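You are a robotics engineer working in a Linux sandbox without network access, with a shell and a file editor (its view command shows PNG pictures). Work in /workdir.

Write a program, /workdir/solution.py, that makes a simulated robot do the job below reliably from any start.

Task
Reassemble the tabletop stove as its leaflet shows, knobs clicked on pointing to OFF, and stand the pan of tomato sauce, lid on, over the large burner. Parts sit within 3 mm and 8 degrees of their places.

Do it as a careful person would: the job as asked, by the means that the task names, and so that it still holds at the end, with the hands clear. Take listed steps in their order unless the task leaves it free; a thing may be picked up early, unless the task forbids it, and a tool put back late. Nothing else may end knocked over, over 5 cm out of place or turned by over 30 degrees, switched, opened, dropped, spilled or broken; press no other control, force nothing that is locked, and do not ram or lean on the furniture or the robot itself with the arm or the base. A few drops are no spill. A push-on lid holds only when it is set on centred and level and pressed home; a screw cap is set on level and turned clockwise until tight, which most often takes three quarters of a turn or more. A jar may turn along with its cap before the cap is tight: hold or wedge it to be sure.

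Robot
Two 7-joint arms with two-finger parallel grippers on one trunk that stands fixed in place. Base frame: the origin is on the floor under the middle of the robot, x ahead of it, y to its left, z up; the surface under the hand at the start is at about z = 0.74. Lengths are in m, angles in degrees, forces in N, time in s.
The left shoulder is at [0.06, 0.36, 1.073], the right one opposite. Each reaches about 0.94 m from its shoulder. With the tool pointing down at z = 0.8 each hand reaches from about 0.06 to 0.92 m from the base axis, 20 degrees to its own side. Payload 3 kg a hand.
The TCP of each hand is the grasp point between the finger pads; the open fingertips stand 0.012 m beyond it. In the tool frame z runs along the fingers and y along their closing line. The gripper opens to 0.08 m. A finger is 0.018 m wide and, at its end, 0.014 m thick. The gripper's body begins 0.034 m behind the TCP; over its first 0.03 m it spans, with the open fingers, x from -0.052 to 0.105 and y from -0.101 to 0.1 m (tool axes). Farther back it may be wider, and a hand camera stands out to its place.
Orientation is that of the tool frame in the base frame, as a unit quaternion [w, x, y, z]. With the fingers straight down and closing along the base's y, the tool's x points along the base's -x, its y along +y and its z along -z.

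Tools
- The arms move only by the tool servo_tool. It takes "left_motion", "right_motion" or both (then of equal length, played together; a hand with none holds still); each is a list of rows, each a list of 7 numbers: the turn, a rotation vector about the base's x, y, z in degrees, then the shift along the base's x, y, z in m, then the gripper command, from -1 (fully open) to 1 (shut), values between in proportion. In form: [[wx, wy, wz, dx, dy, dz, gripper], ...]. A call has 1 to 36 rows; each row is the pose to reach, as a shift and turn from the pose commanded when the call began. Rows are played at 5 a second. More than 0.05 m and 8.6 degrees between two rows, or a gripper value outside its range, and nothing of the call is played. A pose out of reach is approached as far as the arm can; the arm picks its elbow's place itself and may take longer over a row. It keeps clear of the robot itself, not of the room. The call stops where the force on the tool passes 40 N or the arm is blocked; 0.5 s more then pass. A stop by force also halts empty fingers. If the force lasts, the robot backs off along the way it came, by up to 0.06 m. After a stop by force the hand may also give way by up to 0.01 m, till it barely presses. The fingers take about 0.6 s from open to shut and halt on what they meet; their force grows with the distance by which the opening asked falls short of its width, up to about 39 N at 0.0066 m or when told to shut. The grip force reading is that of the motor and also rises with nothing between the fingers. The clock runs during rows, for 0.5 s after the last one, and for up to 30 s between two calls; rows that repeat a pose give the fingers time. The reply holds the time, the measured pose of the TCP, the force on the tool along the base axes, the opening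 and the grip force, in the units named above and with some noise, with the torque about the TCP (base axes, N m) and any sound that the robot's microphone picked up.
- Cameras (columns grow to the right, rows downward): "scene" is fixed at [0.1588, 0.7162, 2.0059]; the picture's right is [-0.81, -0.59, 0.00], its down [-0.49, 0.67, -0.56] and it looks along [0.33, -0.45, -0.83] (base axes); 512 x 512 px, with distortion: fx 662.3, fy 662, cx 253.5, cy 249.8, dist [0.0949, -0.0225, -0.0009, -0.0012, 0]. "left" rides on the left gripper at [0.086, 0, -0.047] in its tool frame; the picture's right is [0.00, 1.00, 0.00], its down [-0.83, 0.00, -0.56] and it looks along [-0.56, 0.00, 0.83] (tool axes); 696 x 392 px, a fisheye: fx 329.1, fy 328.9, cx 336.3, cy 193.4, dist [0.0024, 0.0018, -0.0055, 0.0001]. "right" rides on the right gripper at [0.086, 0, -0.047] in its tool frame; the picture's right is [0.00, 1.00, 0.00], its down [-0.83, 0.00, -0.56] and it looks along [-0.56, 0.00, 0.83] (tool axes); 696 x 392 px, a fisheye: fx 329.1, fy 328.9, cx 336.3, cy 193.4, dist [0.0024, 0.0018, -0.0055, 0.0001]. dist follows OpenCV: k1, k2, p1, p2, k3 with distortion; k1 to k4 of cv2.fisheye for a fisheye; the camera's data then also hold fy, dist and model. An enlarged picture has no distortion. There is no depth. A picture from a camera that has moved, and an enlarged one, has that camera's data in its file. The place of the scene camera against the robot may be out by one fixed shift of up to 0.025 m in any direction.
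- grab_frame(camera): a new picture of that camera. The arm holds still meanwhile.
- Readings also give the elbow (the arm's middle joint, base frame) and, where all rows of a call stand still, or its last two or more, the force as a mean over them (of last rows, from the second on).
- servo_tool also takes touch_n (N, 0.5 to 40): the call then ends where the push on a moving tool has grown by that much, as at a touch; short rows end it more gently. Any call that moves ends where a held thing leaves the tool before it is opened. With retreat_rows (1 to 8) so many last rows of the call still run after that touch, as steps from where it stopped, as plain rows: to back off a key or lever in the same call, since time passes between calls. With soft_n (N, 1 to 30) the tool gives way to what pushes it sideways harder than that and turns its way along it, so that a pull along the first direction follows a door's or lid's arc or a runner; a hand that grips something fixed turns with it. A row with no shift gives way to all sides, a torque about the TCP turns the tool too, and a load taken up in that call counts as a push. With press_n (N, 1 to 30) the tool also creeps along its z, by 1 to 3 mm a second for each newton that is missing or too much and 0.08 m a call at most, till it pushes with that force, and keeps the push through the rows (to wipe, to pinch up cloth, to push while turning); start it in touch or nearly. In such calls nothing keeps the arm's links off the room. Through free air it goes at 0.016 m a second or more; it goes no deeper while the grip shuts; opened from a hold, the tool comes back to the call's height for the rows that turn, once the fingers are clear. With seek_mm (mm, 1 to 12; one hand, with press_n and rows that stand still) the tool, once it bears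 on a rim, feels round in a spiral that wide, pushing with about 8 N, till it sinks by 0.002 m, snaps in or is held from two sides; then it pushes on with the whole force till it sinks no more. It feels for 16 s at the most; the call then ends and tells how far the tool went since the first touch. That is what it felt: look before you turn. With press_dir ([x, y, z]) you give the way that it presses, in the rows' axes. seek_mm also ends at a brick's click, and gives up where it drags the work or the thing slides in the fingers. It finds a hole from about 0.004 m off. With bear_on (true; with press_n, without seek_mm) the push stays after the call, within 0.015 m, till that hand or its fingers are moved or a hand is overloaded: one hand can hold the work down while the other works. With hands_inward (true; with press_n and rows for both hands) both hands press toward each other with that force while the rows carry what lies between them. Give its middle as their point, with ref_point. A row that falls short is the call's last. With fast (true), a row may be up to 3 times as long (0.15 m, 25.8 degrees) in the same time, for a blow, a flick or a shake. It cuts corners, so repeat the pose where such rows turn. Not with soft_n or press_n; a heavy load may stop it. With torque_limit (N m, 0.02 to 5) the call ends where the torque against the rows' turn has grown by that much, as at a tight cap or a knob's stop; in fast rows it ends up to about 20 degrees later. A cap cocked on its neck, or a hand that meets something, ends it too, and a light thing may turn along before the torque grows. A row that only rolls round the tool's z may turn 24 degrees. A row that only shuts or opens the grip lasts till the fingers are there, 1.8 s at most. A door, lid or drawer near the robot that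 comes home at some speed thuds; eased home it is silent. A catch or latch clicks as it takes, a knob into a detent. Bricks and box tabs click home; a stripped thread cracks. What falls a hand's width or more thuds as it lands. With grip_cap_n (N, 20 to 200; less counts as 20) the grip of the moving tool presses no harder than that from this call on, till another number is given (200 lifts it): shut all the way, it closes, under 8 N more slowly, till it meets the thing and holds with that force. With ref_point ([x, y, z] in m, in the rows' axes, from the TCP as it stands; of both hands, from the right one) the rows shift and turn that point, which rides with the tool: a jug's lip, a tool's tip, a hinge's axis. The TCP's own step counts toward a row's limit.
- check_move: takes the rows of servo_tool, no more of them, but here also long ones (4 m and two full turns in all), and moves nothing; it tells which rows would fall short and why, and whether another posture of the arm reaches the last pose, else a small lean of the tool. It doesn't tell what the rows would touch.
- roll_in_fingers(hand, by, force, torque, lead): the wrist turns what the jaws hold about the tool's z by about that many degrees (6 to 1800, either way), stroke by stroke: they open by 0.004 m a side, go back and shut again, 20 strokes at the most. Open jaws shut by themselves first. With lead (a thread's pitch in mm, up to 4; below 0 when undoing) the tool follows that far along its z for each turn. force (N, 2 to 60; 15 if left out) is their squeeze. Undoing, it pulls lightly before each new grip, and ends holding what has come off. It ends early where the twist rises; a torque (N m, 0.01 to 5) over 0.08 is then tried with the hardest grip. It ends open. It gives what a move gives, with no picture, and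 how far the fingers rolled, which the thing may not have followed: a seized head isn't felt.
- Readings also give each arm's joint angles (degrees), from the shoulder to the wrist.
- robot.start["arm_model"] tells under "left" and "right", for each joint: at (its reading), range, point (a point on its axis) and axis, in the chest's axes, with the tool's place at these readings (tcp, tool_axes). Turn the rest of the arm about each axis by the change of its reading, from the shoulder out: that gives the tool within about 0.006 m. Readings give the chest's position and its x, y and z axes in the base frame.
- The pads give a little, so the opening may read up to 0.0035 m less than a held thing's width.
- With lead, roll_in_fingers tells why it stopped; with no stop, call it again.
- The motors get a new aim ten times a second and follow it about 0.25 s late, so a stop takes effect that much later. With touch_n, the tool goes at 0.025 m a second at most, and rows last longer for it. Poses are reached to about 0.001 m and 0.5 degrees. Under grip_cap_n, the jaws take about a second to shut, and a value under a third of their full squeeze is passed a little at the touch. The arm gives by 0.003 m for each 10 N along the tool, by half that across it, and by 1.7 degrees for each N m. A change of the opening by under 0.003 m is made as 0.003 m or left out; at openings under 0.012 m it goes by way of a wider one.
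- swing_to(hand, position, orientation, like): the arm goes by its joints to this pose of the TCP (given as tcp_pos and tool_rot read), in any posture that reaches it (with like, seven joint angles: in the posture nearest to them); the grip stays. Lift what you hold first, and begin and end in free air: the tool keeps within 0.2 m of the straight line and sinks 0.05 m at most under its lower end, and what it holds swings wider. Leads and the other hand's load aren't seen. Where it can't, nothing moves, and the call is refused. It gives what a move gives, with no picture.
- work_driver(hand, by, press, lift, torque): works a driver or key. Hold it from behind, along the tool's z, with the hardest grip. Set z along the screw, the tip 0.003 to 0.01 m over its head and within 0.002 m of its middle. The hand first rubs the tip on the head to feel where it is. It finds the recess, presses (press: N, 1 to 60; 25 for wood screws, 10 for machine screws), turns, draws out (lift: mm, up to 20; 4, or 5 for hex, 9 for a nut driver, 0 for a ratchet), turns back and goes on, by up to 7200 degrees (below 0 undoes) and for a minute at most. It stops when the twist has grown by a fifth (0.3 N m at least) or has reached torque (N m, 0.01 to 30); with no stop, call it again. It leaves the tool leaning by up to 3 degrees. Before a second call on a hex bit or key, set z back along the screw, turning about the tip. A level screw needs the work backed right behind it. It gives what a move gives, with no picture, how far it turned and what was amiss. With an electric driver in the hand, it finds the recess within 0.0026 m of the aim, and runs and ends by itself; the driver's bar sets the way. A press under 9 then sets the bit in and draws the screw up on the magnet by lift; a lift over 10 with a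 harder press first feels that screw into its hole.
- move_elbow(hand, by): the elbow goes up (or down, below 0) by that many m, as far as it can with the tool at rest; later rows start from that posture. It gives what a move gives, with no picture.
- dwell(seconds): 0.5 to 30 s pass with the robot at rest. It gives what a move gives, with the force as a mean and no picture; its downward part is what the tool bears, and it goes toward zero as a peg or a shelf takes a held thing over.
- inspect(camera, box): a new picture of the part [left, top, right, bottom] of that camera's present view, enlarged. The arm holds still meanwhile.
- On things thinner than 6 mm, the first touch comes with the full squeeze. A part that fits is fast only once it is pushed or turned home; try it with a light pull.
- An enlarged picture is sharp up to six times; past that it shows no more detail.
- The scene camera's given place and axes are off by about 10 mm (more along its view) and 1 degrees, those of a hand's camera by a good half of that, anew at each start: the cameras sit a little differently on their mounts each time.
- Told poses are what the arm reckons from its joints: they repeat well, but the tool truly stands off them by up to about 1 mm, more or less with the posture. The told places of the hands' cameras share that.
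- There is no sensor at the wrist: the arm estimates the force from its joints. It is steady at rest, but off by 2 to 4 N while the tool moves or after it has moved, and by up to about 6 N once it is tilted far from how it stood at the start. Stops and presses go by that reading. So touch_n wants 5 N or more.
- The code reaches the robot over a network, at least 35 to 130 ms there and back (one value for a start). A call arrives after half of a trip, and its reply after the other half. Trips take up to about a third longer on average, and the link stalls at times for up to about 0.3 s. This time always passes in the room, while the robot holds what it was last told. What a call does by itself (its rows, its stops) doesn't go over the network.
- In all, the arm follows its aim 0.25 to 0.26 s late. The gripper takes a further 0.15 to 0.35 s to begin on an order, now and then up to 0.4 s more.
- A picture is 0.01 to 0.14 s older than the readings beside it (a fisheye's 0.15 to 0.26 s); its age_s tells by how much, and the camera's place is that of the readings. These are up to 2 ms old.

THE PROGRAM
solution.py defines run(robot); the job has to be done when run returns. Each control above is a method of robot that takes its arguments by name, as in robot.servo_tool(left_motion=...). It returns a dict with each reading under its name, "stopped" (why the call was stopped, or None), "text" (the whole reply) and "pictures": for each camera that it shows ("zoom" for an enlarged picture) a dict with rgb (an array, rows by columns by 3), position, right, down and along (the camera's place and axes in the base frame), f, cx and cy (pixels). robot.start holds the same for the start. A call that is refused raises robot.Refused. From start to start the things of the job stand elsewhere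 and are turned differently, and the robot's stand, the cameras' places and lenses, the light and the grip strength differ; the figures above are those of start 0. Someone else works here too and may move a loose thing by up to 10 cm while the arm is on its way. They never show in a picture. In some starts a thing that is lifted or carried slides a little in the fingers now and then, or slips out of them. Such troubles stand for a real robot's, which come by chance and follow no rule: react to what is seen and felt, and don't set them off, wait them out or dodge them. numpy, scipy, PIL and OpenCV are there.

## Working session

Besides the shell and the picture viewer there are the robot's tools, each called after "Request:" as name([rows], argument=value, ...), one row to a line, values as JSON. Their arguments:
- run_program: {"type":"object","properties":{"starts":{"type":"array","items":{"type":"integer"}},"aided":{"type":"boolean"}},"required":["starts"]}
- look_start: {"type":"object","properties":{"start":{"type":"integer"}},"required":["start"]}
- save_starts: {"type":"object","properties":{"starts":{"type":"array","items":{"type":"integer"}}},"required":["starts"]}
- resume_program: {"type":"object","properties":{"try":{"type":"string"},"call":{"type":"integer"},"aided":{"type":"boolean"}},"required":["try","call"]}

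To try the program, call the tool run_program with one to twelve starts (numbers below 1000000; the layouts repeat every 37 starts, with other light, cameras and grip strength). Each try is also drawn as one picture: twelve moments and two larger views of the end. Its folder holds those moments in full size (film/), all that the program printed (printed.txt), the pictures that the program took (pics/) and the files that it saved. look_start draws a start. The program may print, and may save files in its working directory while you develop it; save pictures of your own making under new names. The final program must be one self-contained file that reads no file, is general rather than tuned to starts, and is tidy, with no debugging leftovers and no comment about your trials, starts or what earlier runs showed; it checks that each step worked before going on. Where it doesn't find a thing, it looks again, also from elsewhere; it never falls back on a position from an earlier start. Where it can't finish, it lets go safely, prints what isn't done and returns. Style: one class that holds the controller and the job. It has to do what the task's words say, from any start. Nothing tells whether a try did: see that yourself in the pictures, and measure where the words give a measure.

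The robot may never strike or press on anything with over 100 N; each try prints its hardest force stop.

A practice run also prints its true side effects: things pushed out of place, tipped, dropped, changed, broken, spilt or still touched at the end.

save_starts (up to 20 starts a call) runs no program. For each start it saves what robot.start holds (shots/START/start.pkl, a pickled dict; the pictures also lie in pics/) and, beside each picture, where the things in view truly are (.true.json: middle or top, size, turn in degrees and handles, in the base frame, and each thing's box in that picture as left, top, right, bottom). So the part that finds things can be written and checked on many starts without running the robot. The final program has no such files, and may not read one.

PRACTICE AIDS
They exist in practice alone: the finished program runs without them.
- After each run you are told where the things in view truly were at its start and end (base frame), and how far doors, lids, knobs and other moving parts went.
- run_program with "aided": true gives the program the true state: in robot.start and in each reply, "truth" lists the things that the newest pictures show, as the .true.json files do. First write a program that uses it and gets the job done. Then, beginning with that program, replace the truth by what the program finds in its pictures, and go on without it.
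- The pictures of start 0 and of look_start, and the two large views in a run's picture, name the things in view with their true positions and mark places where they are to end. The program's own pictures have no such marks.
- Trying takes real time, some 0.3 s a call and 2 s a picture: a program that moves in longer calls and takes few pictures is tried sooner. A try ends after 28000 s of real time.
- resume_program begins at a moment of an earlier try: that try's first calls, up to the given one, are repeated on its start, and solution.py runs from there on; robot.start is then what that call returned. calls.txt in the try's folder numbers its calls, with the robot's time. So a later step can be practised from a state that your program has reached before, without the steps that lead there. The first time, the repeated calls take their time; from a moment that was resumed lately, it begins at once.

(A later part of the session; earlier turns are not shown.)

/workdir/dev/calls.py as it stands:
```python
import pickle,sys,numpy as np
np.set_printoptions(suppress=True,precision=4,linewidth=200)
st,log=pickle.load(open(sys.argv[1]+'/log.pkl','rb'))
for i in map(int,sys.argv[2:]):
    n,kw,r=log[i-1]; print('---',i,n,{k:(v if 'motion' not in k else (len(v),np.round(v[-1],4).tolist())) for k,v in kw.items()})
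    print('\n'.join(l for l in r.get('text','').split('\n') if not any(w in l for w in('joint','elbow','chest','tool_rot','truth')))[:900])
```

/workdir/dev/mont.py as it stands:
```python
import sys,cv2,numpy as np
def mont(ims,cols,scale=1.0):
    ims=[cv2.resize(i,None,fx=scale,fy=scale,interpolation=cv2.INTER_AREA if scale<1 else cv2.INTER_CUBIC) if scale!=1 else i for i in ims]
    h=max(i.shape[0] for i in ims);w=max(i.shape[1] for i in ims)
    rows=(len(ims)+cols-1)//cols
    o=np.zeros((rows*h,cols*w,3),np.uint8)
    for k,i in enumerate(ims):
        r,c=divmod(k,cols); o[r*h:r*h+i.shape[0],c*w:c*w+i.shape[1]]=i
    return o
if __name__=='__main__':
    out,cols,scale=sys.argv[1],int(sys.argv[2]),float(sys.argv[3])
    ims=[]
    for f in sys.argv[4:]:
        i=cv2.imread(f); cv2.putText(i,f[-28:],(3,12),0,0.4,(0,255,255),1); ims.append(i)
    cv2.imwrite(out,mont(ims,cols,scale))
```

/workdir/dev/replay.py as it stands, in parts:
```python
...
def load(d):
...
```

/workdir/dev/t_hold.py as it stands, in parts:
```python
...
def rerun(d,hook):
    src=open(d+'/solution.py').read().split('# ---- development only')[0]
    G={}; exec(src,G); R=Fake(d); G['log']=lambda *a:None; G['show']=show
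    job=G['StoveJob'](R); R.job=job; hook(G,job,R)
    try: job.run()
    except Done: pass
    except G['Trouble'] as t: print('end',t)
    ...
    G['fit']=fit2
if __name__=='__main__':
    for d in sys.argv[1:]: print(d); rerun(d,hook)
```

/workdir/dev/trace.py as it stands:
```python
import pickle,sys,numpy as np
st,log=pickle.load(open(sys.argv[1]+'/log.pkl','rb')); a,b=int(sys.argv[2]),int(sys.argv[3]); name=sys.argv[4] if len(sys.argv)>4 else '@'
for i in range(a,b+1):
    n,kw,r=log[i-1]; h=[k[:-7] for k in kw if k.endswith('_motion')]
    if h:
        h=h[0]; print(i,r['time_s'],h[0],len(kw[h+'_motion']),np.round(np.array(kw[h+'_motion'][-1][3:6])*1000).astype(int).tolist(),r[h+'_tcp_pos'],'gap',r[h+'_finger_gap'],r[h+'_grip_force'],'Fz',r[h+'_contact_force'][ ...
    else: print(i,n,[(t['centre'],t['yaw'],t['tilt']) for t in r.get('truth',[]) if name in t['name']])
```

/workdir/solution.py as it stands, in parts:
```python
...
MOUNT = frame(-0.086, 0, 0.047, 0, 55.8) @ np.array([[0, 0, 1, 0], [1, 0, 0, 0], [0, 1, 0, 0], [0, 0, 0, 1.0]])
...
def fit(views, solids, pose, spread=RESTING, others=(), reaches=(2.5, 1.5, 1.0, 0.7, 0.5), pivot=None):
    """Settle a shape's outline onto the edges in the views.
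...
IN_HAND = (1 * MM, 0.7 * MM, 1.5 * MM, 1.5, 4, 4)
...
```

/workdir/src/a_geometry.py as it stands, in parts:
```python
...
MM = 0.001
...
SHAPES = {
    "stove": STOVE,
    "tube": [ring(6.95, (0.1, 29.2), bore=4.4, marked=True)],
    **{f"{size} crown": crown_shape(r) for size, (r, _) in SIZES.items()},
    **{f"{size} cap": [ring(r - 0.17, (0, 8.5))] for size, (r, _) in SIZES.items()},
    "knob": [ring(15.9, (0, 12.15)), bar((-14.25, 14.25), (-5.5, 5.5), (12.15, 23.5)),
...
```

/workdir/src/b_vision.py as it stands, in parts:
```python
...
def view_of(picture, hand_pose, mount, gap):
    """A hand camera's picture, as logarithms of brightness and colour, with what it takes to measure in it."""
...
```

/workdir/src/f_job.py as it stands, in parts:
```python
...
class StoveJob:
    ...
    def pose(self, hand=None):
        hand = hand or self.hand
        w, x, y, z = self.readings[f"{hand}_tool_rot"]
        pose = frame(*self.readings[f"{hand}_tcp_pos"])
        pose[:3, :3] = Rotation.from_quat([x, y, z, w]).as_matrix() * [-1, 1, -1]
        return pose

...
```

```bash
cd /workdir && python3 dev/stats.py runs/014_start{14,2,20,27,3,5,7}; sed -n '/^\[26[0-9]\]/p;/^\[27[0-9]\]/p' runs/013_start1/dbg.txt | cut -c1-150; python3 dev/trace.py runs/013_start1 271 276 knob
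```

```text
tube 21 xy [0.57 0.92 1.  ] z [0.  0.  0.1 0.1 0.1] tilt [0.42 0.58 0.67] yaw [0. 0. 0.] found [0.83 0.84 0.88]
     short [-0.8 -0.6  0.   0.1  0.2] holdfound [0.8  0.81 0.9 ] near [0.87 0.88 0.93] base [0.64 0.68 0.79]
crown 23 xy [0.57 1.12 1.2 ] z [-0.2 -0.2  0.   1.6  1.7] tilt [0.3  4.66 5.  ] yaw [0.3  1.41 1.9 ] found [0.41 0.58 0.66]
     short [-0.1  -0.09  0.3   2.78  2.8 ] holdfound [0.39 0.66 0.71] near [0.72 0.74 0.78] base [0.6 0.7 0.8]
cap 21 xy [0.41 1.08 1.24] z [-1.1 -0.3  0.   0.3  0.3] tilt [0.63 1.5  4.28] yaw [0. 0. 0.] found [0.89 0.89 0.94]
     short [-1.1 -0.7 -0.1  0.3  2.9] holdfound [0.58 0.73 0.84] near [0.   0.72 0.84] base [0.45 0.56 0.67]
knob 21 xy [0.3  0.71 1.17] z [-0.9 -0.5 -0.1  0.1  0.2] tilt [0.61 0.91 1.02] yaw [0.2 0.4 0.9] found [0.76 0.76 0.8 ]
     short [0.2 0.2 1.  1.4 1.5] holdfound [0.71 0.78 0.88] near [0.76 0.77 0.8 ] base [0.65 0.66 0.78]
stand 21 xy [0.5  0.82 0.85] z [-0.2 -0.1  0.   0.2  0.3] tilt [0.1 0.2 0.2] yaw [0.1 0.3 0.5] found [0.81 0.83 0.85]
     short [-0.4 -0.3  0.   0.3  0.4] holdfound [0.47 0.79 0.87] near [0.83 0.87 0.89] base [0.64 0.71 0.78]
pan 6 xy [0.5  1.18 1.36] z [-0.2  -0.18  0.15  0.28  0.3 ] tilt [0.2  0.33 0.36] yaw [0.25 0.38 0.4 ] found [0.81 0.81 0.82]
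     short [-0.9  -0.88 -0.5  -0.2  -0.2 ] holdfound [0.8  0.81 0.83] near [0.76 0.76 0.79] base [0.82 0.82 0.85]
lid 7 xy [0.41 1.59 2.06] z [-0.5  -0.44 -0.2  -0.13 -0.1 ] tilt [0.22 0.29 0.3 ] yaw [0. 0. 0.] found [0.83 0.83 0.85]
     short [-0.8  -0.68 -0.2   0.39  0.6 ] holdfound [0.78 0.79 0.82] near [0.77 0.78 0.8 ] base [0.5  0.55 0.72]
[260]    above [ 552.5 -389.9  739.5   42.8    0. ] 0.87 109
[261]    short 0.6 off [0.2 0.3] push 2.0
[262]    close [ 551.9 -390.1  740.4   43.     0.1] 0.84 92 off [-1.   0.2  0.3]
[264]    gap 0.0112 of 0.0112
[268]    hold [ 0.1 -0.1 -0.4] [0.3 0.7 0.3] 0.84 70
[268]    base [-0.1 -0.3  0.4] 0.77 100
[270]    hold [-0.6 -0.   0.5] [ 0.  -0.6 -0. ] 0.87 70
[270]    base [ 0.   0.1 -0.2] 0.77 161
[271]    short 0.8 off [0.4 0.4] push 4.5
[272]    ! None snap
[272]    short -0.5 off [0.1 0.1] push 17.7
[273]    eased -0.5 8.5
[275]    miss [-0.4 -1.  -6.1] [ 0.1  0.2 -0.3]
[277]    base [-0.1  0.2  0.1] 0.97 40
[277]    CHECK knob [ 0.   0.1 -0. ] [-0.1 -0.7  0. ] 0.78 106
[277] 490s stand [610.8 185.7 740.    6.    0. ] -> place right [-39.  -0.] [  0.587  -0.244   0.843 -44.622   0.003] 0.9
[279]    above [611.1 185.5 739.9   5.9   0. ] 0.9 427
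271 482.0 r 14 [0, 0, -19] [0.5124, 0.018, 0.8189] gap 0.0112 28.0 Fz 6.0  
272 484.1 r 8 [0, 0, -10] [0.5121, 0.0177, 0.8176] gap 0.0112 27.9 Fz 23.7  snap
273 485.1 r 2 [0, 0, 4] [0.5121, 0.0177, 0.8176] gap 0.0112 28.1 Fz 14.5  
274 487.3 r 3 [0, 0, 0] [0.5121, 0.0177, 0.8176] gap 0.0192 0.1 Fz 1.8  
275 488.4 r 3 [0, 0, 20] [0.5117, 0.0167, 0.8315] gap 0.0192 0.1 Fz -0.5  
276 489.8 r 4 [0, 0, 50] [0.5118, 0.017, 0.8815] gap 0.0192 0.0 Fz 0.0  
```

```bash
cd /workdir && grep -n "force\|40" runs/01[34]*/dbg.txt | grep " ! " | grep -v "touch\|grown" | cut -c1-220; grep -h " ! " runs/01[34]*/dbg.txt | sed 's/^\[[0-9]*\]//; s/[0-9.]\+/N/g' | sort | uniq -c; grep -h -i "hardest" runs/01[34]*/printed.txt | head
```

```text
runs/013_start1/dbg.txt:86:[147]    ! stopped in row 10 (left hand): the force on the tool changed by as much as was asked; the commanded pose now lies on the row's line, as far along as the tool got None
runs/013_start1/dbg.txt:147:[235]    ! stopped in row 7 (right hand): the force on the tool changed by as much as was asked; the commanded pose now lies on the row's line, as far along as the tool got snap
runs/013_start1/dbg.txt:161:[253]    ! stopped in row 7 (right hand): the force on the tool changed by as much as was asked; the commanded pose now lies on the row's line, as far along as the tool got snap
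runs/013_start16/dbg.txt:41:[73]    ! stopped in row 11 (left hand): the force on the tool changed by as much as was asked; the commanded pose now lies on the row's line, as far along as the tool got None
runs/013_start16/dbg.txt:88:[147]    ! stopped in row 11 (left hand): the force on the tool changed by as much as was asked; the commanded pose now lies on the row's line, as far along as the tool got None
runs/013_start16/dbg.txt:149:[237]    ! stopped in row 7 (right hand): the force on the tool changed by as much as was asked; the commanded pose now lies on the row's line, as far along as the tool got snap
runs/013_start16/dbg.txt:163:[256]    ! stopped in row 7 (right hand): the force on the tool changed by as much as was asked; the commanded pose now lies on the row's line, as far along as the tool got snap
runs/013_start16/dbg.txt:177:[275]    ! stopped in row 7 (right hand): the force on the tool changed by as much as was asked; the commanded pose now lies on the row's line, as far along as the tool got snap
runs/013_start4/dbg.txt:53:[92]    ! stopped in row 9 (right hand): the force on the tool changed by as much as was asked; the commanded pose now lies on the row's line, as far along as the tool got None
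runs/013_start4/dbg.txt:55:[94]    ! stopped in row 7 (right hand): the force on the tool changed by as much as was asked; the commanded pose now lies on the row's line, as far along as the tool got None
runs/013_start4/dbg.txt:150:[235]    ! stopped in row 8 (right hand): the force on the tool changed by as much as was asked; the commanded pose now lies on the row's line, as far along as the tool got None
runs/013_start4/dbg.txt:154:[239]    ! stopped in row 8 (right hand): the force on the tool changed by as much as was asked; the commanded pose now lies on the row's line, as far along as the tool got snap
runs/013_start4/dbg.txt:168:[257]    ! stopped in row 8 (right hand): the force on the tool changed by as much as was asked; the commanded pose now lies on the row's line, as far along as the tool got snap
runs/013_start4/dbg.txt:181:[275]    ! stopped in row 8 (right hand): the force on the tool changed by as much as was asked; the commanded pose now lies on the row's line, as far along as the tool got None
runs/013_start4/dbg.txt:184:[278]    ! stopped in row 6 (right hand): the force on the tool changed by as much as was asked; the commanded pose now lies on the row's line, as far along as the tool got snap
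runs/013_start7/dbg.txt:41:[72]    ! stopped in row 10 (right hand): the force on the tool changed by as much as was asked; the commanded pose now lies on the row's line, as far along as the tool got None
runs/013_start7/dbg.txt:55:[94]    ! stopped in row 10 (left hand): the force on the tool changed by as much as was asked; the commanded pose now lies on the row's line, as far along as the tool got None
runs/014_start14/dbg.txt:139:[219]    ! stopped in row 6 (right hand): the force on the tool changed by as much as was asked; the commanded pose now lies on the row's line, as far along as the tool got snap
runs/014_start14/dbg.txt:154:[239]    ! stopped in row 7 (right hand): the force on the tool changed by as much as was asked; the commanded pose now lies on the row's line, as far along as the tool got snap
runs/014_start14/dbg.txt:168:[258]    ! stopped in row 8 (right hand): the force on the tool changed by as much as was asked; the commanded pose now lies on the row's line, as far along as the tool got snap
runs/014_start2/dbg.txt:93:[152]    ! stopped in row 17 (left hand): the force on the tool changed by as much as was asked; the commanded pose now lies on the row's line, as far along as the tool got None
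runs/014_start2/dbg.txt:95:[154]    ! stopped in row 8 (left hand): the force on the tool changed by as much as was asked; the commanded pose now lies on the row's line, as far along as the tool got None
runs/014_start2/dbg.txt:124:[198]    ! stopped in row 8 (right hand): the force on the tool changed by as much as was asked; the commanded pose now lies on the row's line, as far along as the tool got None
runs/014_start2/dbg.txt:126:[200]    ! stopped in row 6 (right hand): the force on the tool changed by as much as was asked; the commanded pose now lies on the row's line, as far along as the tool got None
runs/014_start2/dbg.txt:165:[256]    ! stopped in row 7 (right hand): the force on the tool changed by as much as was asked; the commanded pose now lies on the row's line, as far along as the tool got snap
runs/014_start2/dbg.txt:179:[275]    ! stopped in row 8 (right hand): the force on the tool changed by as much as was asked; the commanded pose now lies on the row's line, as far along as the tool got snap
runs/014_start2/dbg.txt:194:[295]    ! stopped in row 7 (right hand): the force on the tool changed by as much as was asked; the commanded pose now lies on the row's line, as far along as the tool got snap
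runs/014_start20/dbg.txt:137:[218]    ! stopped in row 8 (right hand): the force on the tool changed by as much as was asked; the commanded pose now lies on the row's line, as far along as the tool got None
runs/014_start20/dbg.txt:140:[221]    ! stopped in row 7 (right hand): the force on the tool changed by as much as was asked; the commanded pose now lies on the row's line, as far along as the tool got snap
runs/014_start20/dbg.txt:155:[241]    ! stopped in row 9 (right hand): the force on the tool changed by as much as was asked; the commanded pose now lies on the row's line, as far along as the tool got snap
runs/014_start20/dbg.txt:170:[260]    ! stopped in row 7 (right hand): the force on the tool changed by as much as was asked; the commanded pose now lies on the row's line, as far along as the tool got snap
runs/014_start27/dbg.txt:41:[72]    ! stopped in row 10 (left hand): the force on the tool changed by as much as was asked; the commanded pose now lies on the row's line, as far along as the tool got None
runs/014_start27/dbg.txt:43:[74]    ! stopped in row 8 (left hand): the force on the tool changed by as much as was asked; the commanded pose now lies on the row's line, as far along as the tool got None
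runs/014_start27/dbg.txt:79:[130]    ! stopped in row 9 (left hand): the force on the tool changed by as much as was asked; the commanded pose now lies on the row's line, as far along as the tool got None
runs/014_start27/dbg.txt:156:[249]    ! stopped in row 7 (right hand): the force on the tool changed by as much as was asked; the commanded pose now lies on the row's line, as far along as the tool got snap
runs/014_start27/dbg.txt:162:[257]    ! stopped in row 16 (right hand): the force on the tool changed by as much as was asked; the commanded pose now lies on the row's line, as far along as the tool got None
runs/014_start27/dbg.txt:187:[289]    ! stopped in row 7 (right hand): the force on the tool changed by as much as was asked; the commanded pose now lies on the row's line, as far along as the tool got snap
runs/014_start27/dbg.txt:255:[398]    ! stopped in row 7 (right hand): the force on the tool changed by as much as was asked; the commanded pose now lies on the row's line, as far along as the tool got None
runs/014_start3/dbg.txt:101:[175]    ! stopped in row 9 (right hand): the force on the tool changed by as much as was asked; the commanded pose now lies on the row's line, as far along as the tool got None
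runs/014_start3/dbg.txt:152:[251]    ! stopped in row 8 (right hand): the force on the tool changed by as much as was asked; the commanded pose now lies on the row's line, as far along as the tool got snap
runs/014_start3/dbg.txt:170:[277]    ! stopped in row 7 (right hand): the force on the tool changed by as much as was asked; the commanded pose now lies on the row's line, as far along as the tool got snap
runs/014_start3/dbg.txt:176:[285]    ! stopped in row 16 (right hand): the force on the tool changed by as much as was asked; the commanded pose now lies on the row's line, as far along as the tool got None
runs/014_start3/dbg.txt:186:[297]    ! stopped in row 8 (right hand): the force on the tool changed by as much as was asked; the commanded pose now lies on the row's line, as far along as the tool got snap
runs/014_start5/dbg.txt:41:[72]    ! stopped in row 9 (right hand): the force on the tool changed by as much as was asked; the commanded pose now lies on the row's line, as far along as the tool got None
runs/014_start5/dbg.txt:43:[74]    ! stopped in row 7 (right hand): the force on the tool changed by as much as was asked; the commanded pose now lies on the row's line, as far along as the tool got None
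runs/014_start5/dbg.txt:144:[221]    ! stopped in row 8 (right hand): the force on the tool changed by as much as was asked; the commanded pose now lies on the row's line, as far along as the tool got snap
runs/014_start5/dbg.txt:152:[231]    ! stopped in row 1 (right hand): the force on the tool passed its limit at 40 N (the readings are from after the stop); the commanded pose is now the measured one None
runs/014_start5/dbg.txt:159:[239]    ! stopped in row 8 (right hand): the force on the tool changed by as much as was asked; the commanded pose now lies on the row's line, as far along as the tool got snap
runs/014_start5/dbg.txt:173:[258]    ! stopped in row 8 (right hand): the force on the tool changed by as much as was asked; the commanded pose now lies on the row's line, as far along as the tool got snap
runs/014_start7/dbg.txt:117:[185]    ! stopped in row 8 (left hand): the force on the tool changed by as much as was asked; the commanded pose now lies on the row's line, as far along as the tool got None
runs/014_start7/dbg.txt:119:[187]    ! stopped in row 8 (left hand): the force on the tool changed by as much as was asked; the commanded pose now lies on the row's line, as far along as the tool got None
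runs/014_start7/dbg.txt:122:[190]    ! stopped in row 8 (left hand): the force on the tool changed by as much as was asked; the commanded pose now lies on the row's line, as far along as the tool got None
runs/014_start7/dbg.txt:202:[305]    ! stopped in row 8 (right hand): the force on the tool changed by as much as was asked; the commanded pose now lies on the row's line, as far along as the tool got snap
runs/014_start7/dbg.txt:216:[323]    ! stopped in row 7 (right hand): the force on the tool changed by as much as was asked; the commanded pose now lies on the row's line, as far along as the tool got snap
      3     ! None snap
      3     ! stopped in row N (left hand): it sank and bears again, or is held from two sides; the commanded pose is now the measured one None
     12     ! stopped in row N (left hand): the force on the tool changed by as much as was asked; the commanded pose now lies on the row's line, as far along as the tool got None
      4     ! stopped in row N (left hand): the held thing left the tool; the commanded pose is now the measured one None
      1     ! stopped in row N (left hand): the held thing left the tool; the commanded pose is now the measured one thud
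      2     ! stopped in row N (right hand): it sank and bears again, or is held from two sides; the commanded pose is now the measured one None
     14     ! stopped in row N (right hand): the force on the tool changed by as much as was asked; the commanded pose now lies on the row's line, as far along as the tool got None
     27     ! stopped in row N (right hand): the force on the tool changed by as much as was asked; the commanded pose now lies on the row's line, as far along as the tool got snap
      1     ! stopped in row N (right hand): the force on the tool passed its limit at N N (the readings are from after the stop); the commanded pose is now the measured one None
      1     ! stopped in row N (right hand): the held thing left the tool; the commanded pose is now the measured one None
```

```bash
cd /workdir && sed -n '/^\[22[5-9]\]/p;/^\[23[0-9]\]/p' runs/014_start5/dbg.txt | cut -c1-130; python3 dev/trace.py runs/014_start5 228 233 knob | cut -c1-200; python3 dev/calls.py runs/014_start5 231 | cut -c1-250
```

```text
[225]    base [-0.3  0.4  0.1] 0.97 40
[225]    CHECK knob [-0.3  0.3 -0.1] [ 0.1  0.2 -0.3] 0.81 106
[225] 404s knob [ 455.8 -538.6  740.    83.2    0. ] -> place right [83. -0.] [ 0.545 -0.242  0.818 -3.264 -0.016] 1.7
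[228]    above [ 455.9 -537.9  739.5   82.8    0. ] 0.94 107
[229]    short 0.2 off [ 0.3 -0.1] push 0.0
[230]    close [ 455.7 -538.1  739.6   83.2    0.1] 0.78 92 off [-0.2  0.6 -0.1]
[231]    ! stopped in row 1 (right hand): the force on the tool passed its limit at 40 N (the readings are from after the stop); t
[231]    gap 0.0112 of 0.0112
[235]    hold [ 0.5 -0.1 -0.6] [ 0.6 -0.5 -0.6] 0.86 71
[235]    base [ 0.  -0.1 -0.1] 0.8 100
[237]    hold [-0.7  0.   0.7] [-0.1  0.1 -0. ] 0.88 71
[237]    base [-0.1  0.   0.1] 0.84 165
[238]    short 0.9 off [ 0.9 -0.3] push 5.8
[239]    ! stopped in row 8 (right hand): the force on the tool changed by as much as was asked; the commanded pose now lies on th
[239]    short -0.2 off [0.4 0.2] push -4.6
228 grab_frame [([0.553, -0.097, 0.805], -94.0, 0)]
229 413.6 r 16 [1, 1, -71] [0.4562, -0.538, 0.7654] gap 0.0192 0.1 Fz 0.7  
230 inspect [([0.553, -0.097, 0.805], -94.0, 0)]
231 414.8 r 3 [0, 0, 0] [0.4565, -0.5385, 0.7658] gap 0.0112 25.7 Fz 0.6 stopped in row 1 (right hand): the force on the tool passed  
232 415.8 r 2 [0, 0, 20] [0.4561, -0.5388, 0.7852] gap 0.0112 25.5 Fz -1.4  
233 416.8 r 2 [0, 0, 56] [0.4568, -0.5388, 0.8418] gap 0.0112 25.6 Fz -0.7  
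--- 231 servo_tool {'right_motion': (3, [0.0, 0.0, 0.0, 0.0, 0.0, 0.0, 1.0])}
time_s: 414.8
left_tcp_pos: [0.3603, 0.5799, 1.0503]
left_contact_force: [0.1, -1.3, 0.7]
left_mean force: [-0.05, -0.93, 0.23]
left_moment: [-0.07, -0.02, 0.04]
left_finger_gap: 0.0474
left_grip_force: 0.1
right_tcp_pos: [0.4565, -0.5385, 0.7658]
right_contact_force: [-1.7, -0.3, 0.6]
right_mean force: [-1.33, -0.21, 1.83]
right_moment: [0.02, -0.16, -0.06]
right_finger_gap: 0.0112
right_grip_force: 25.7
stops so far: 1, the hardest at 40 N
stopped in row 1 (right hand): the force on the tool passed its limit at 40 N (the readings are from after the stop); the commanded pose is now the measured one
```

```bash
cd /workdir && cat > dev/t_puts.py <<'EOF'
# gathers, from a replay, the views and poses of each take and put
from t_hold import *
def gather(d):
    out=[]
    def hook(G,job,R):
        S=G['StoveJob']; cur={}
        ot,ol,oc,og,olook=S.take,S.look_at_load,S.check,S.let_go,S.look
        def strip(v): return Record(**{**vars(v),'blurred':{},'image':None})
        def look(s,*a):
            v=olook(s,*a); cur.setdefault('views',[]).append(strip(v)); return v
        def take(s,part,plan):
            cur.clear(); cur['kind']=part.kind; cur['grasp']=inv(plan.origin)@plan.take; ot(s,part,plan); cur['hold0']=s.held.pose; cur['origin']=s.held.origin; cur['hand']=s.hand; cur['holds']=[]
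        def lal(s,*a):
            v=ol(s,*a); cur['holds'].append(s.held.pose); return v
        def lg(s):
            cur['final']=s.pose(); cur['stove']=s.stove.pose; og(s)
        def chk(s,part,place,seat):
            cur['target']=place.base.pose@seat; cur['call']=R.i; cur['run']=d
            try: oc(s,part,place,seat)
            finally: cur['checked']=part.pose; cur['target2']=place.base.pose@seat; out.append(dict(cur))
        S.take,S.look_at_load,S.check,S.let_go,S.look=take,lal,chk,lg,look
    rerun(d,hook); return out
for d in sys.argv[1:]:
    pickle.dump(gather(d),open('/tmp/puts_'+d.split('/')[-1]+'.pkl','wb'))
EOF
(python3 dev/t_puts.py runs/014_start{14,2,20,27} & python3 dev/t_puts.py runs/014_start{3,5,7}; wait) 2>&1 | tail; ls -la /tmp/puts*
```

```text
end there is no way to carry the pan
-rw-r--r-- 1 agent agent 116069000 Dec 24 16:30 /tmp/puts_014_start14.pkl
-rw-r--r-- 1 agent agent 116069001 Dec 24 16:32 /tmp/puts_014_start2.pkl
-rw-r--r-- 1 agent agent  99680753 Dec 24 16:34 /tmp/puts_014_start20.pkl
-rw-r--r-- 1 agent agent 122714223 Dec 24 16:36 /tmp/puts_014_start27.pkl
-rw-r--r-- 1 agent agent 116069000 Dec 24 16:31 /tmp/puts_014_start3.pkl
-rw-r--r-- 1 agent agent 114613323 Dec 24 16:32 /tmp/puts_014_start5.pkl
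-rw-r--r-- 1 agent agent 127904078 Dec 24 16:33 /tmp/puts_014_start7.pkl
```

```bash
cd /workdir && cat > dev/t_puts2.py <<'EOF'
from lib import *
from collections import defaultdict
def relive(v):
    v.image=view_of(dict(rgb=v.rgb,f=1,cx=0,cy=0),v.hand,MOUNT,0.08).image; v.fingers=v.fingers[:6]; v.blurred={}; return v
def puts():
    for f in sorted(glob.glob('/tmp/puts_*.pkl')):
        for p in pickle.load(open(f,'rb')):
            for v in p['views']: relive(v)
            yield p
if __name__=='__main__':
  S={'A':IN_HAND,'B':(0.7*MM,0.5*MM,0.3*MM,1.5,2,3),'C':(0.3*MM,0.5*MM,0.3*MM,1,1,3),'D':(0.7*MM,0.5*MM,0.1*MM,1.5,2,3)}
  R=defaultdict(list)
  for p in puts():
    k=p['kind']; solids=SHAPES[k]
    if len(p['holds'])!=2 or norm((p['holds'][-1]-p['hold0'])[:3,3])>2.2*MM: continue
    truth=inv(p['final'])@p['checked']; truth2=inv(p['final'])@p['target2']
    row=[(p['hold0']-truth)[:3,3],]
    for s in S.values():
        h=p['hold0']
        for v in p['views'][2:4]: h=inv(v.hand)@fit([v],solids,v.hand@h,s,pivot=v.hand).pose
        row.append((h-truth)[:3,3])
    row.append((truth-truth2)[:3,3])
    R[k.split()[-1]].append(row)
  for k,r in R.items():
    r=np.array(r)/MM; print(k,len(r))
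    for i,n in enumerate(['take',*S,'chk-tgt']): print('   ',n,'mean',r[:,i].mean(0).round(2),'sd',r[:,i].std(0).round(2))
EOF
python3 dev/t_puts2.py
```

```text
tube 21
    take mean [ 0.14  0.04 -0.2 ] sd [0.51 0.2  0.38]
    A mean [ 0.13  0.05 -0.1 ] sd [0.35 0.18 0.21]
    B mean [ 0.18  0.05 -0.14] sd [0.43 0.18 0.28]
    C mean [ 0.15  0.04 -0.1 ] sd [0.4  0.18 0.29]
    D mean [ 0.25  0.04 -0.2 ] sd [0.53 0.18 0.37]
    chk-tgt mean [-0.21 -0.1   0.  ] sd [0.47 0.29 0.14]
crown 23
    take mean [-0.04  0.19  0.29] sd [0.39 0.38 0.79]
    A mean [-0.11  0.19  0.35] sd [0.33 0.34 0.71]
    B mean [-0.11  0.19  0.35] sd [0.35 0.34 0.71]
    C mean [-0.1   0.19  0.35] sd [0.35 0.34 0.71]
    D mean [-0.07  0.18  0.33] sd [0.37 0.33 0.76]
    chk-tgt mean [ 0.2  -0.02  0.16] sd [0.36 0.49 0.53]
cap 21
    take mean [ 0.41 -0.   -0.13] sd [0.49 0.31 0.73]
    A mean [ 0.33 -0.02 -0.06] sd [0.35 0.28 0.68]
    B mean [ 0.4  -0.03 -0.11] sd [0.51 0.29 0.68]
    C mean [ 0.42 -0.01 -0.12] sd [0.49 0.28 0.66]
    D mean [ 0.45 -0.03 -0.14] sd [0.6  0.29 0.72]
    chk-tgt mean [-0.28  0.02 -0.02] sd [0.41 0.31 0.32]
knob 21
    take mean [ 0.03  0.07 -0.29] sd [0.45 0.24 0.49]
    A mean [ 0.16  0.01 -0.16] sd [0.29 0.23 0.24]
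    B mean [ 0.26  0.01 -0.23] sd [0.4  0.23 0.3 ]
    C mean [ 0.18  0.01 -0.21] sd [0.4  0.23 0.28]
    D mean [ 0.32  0.02 -0.28] sd [0.51 0.24 0.46]
    chk-tgt mean [ 0.15  0.03 -0.12] sd [0.31 0.23 0.24]
stand 20
    take mean [ 0.02 -0.1   0.02] sd [0.33 0.35 0.37]
    A mean [ 0.01 -0.11  0.02] sd [0.28 0.36 0.18]
    B mean [ 0.01 -0.11  0.02] sd [0.28 0.36 0.19]
    C mean [ 0.01 -0.11  0.02] sd [0.28 0.36 0.19]
    D mean [ 0.03 -0.11  0.  ] sd [0.32 0.36 0.23]
    chk-tgt mean [0.08 0.07 0.01] sd [0.37 0.39 0.13]
pan 6
    take mean [ 0.53 -0.09 -0.17] sd [0.33 0.6  0.2 ]
    A mean [ 0.33 -0.08  0.  ] sd [0.38 0.58 0.19]
    B mean [ 0.38 -0.1   0.1 ] sd [0.39 0.6  0.19]
    C mean [ 0.37 -0.11  0.15] sd [0.39 0.58 0.23]
    D mean [ 0.42 -0.11  0.14] sd [0.38 0.59 0.2 ]
    chk-tgt mean [-0.34  0.14 -0.13] sd [0.25 0.52 0.25]
lid 7
    take mean [-0.17  0.06  0.25] sd [0.3  0.21 0.23]
    A mean [-0.02  0.03  0.34] sd [0.18 0.26 0.16]
    B mean [-0.01  0.03  0.34] sd [0.18 0.27 0.14]
    C mean [-0.02  0.03  0.34] sd [0.19 0.26 0.15]
    D mean [0.03 0.06 0.25] sd [0.24 0.28 0.22]
    chk-tgt mean [ 0.15  0.32 -0.23] sd [0.39 0.69 0.11]
```

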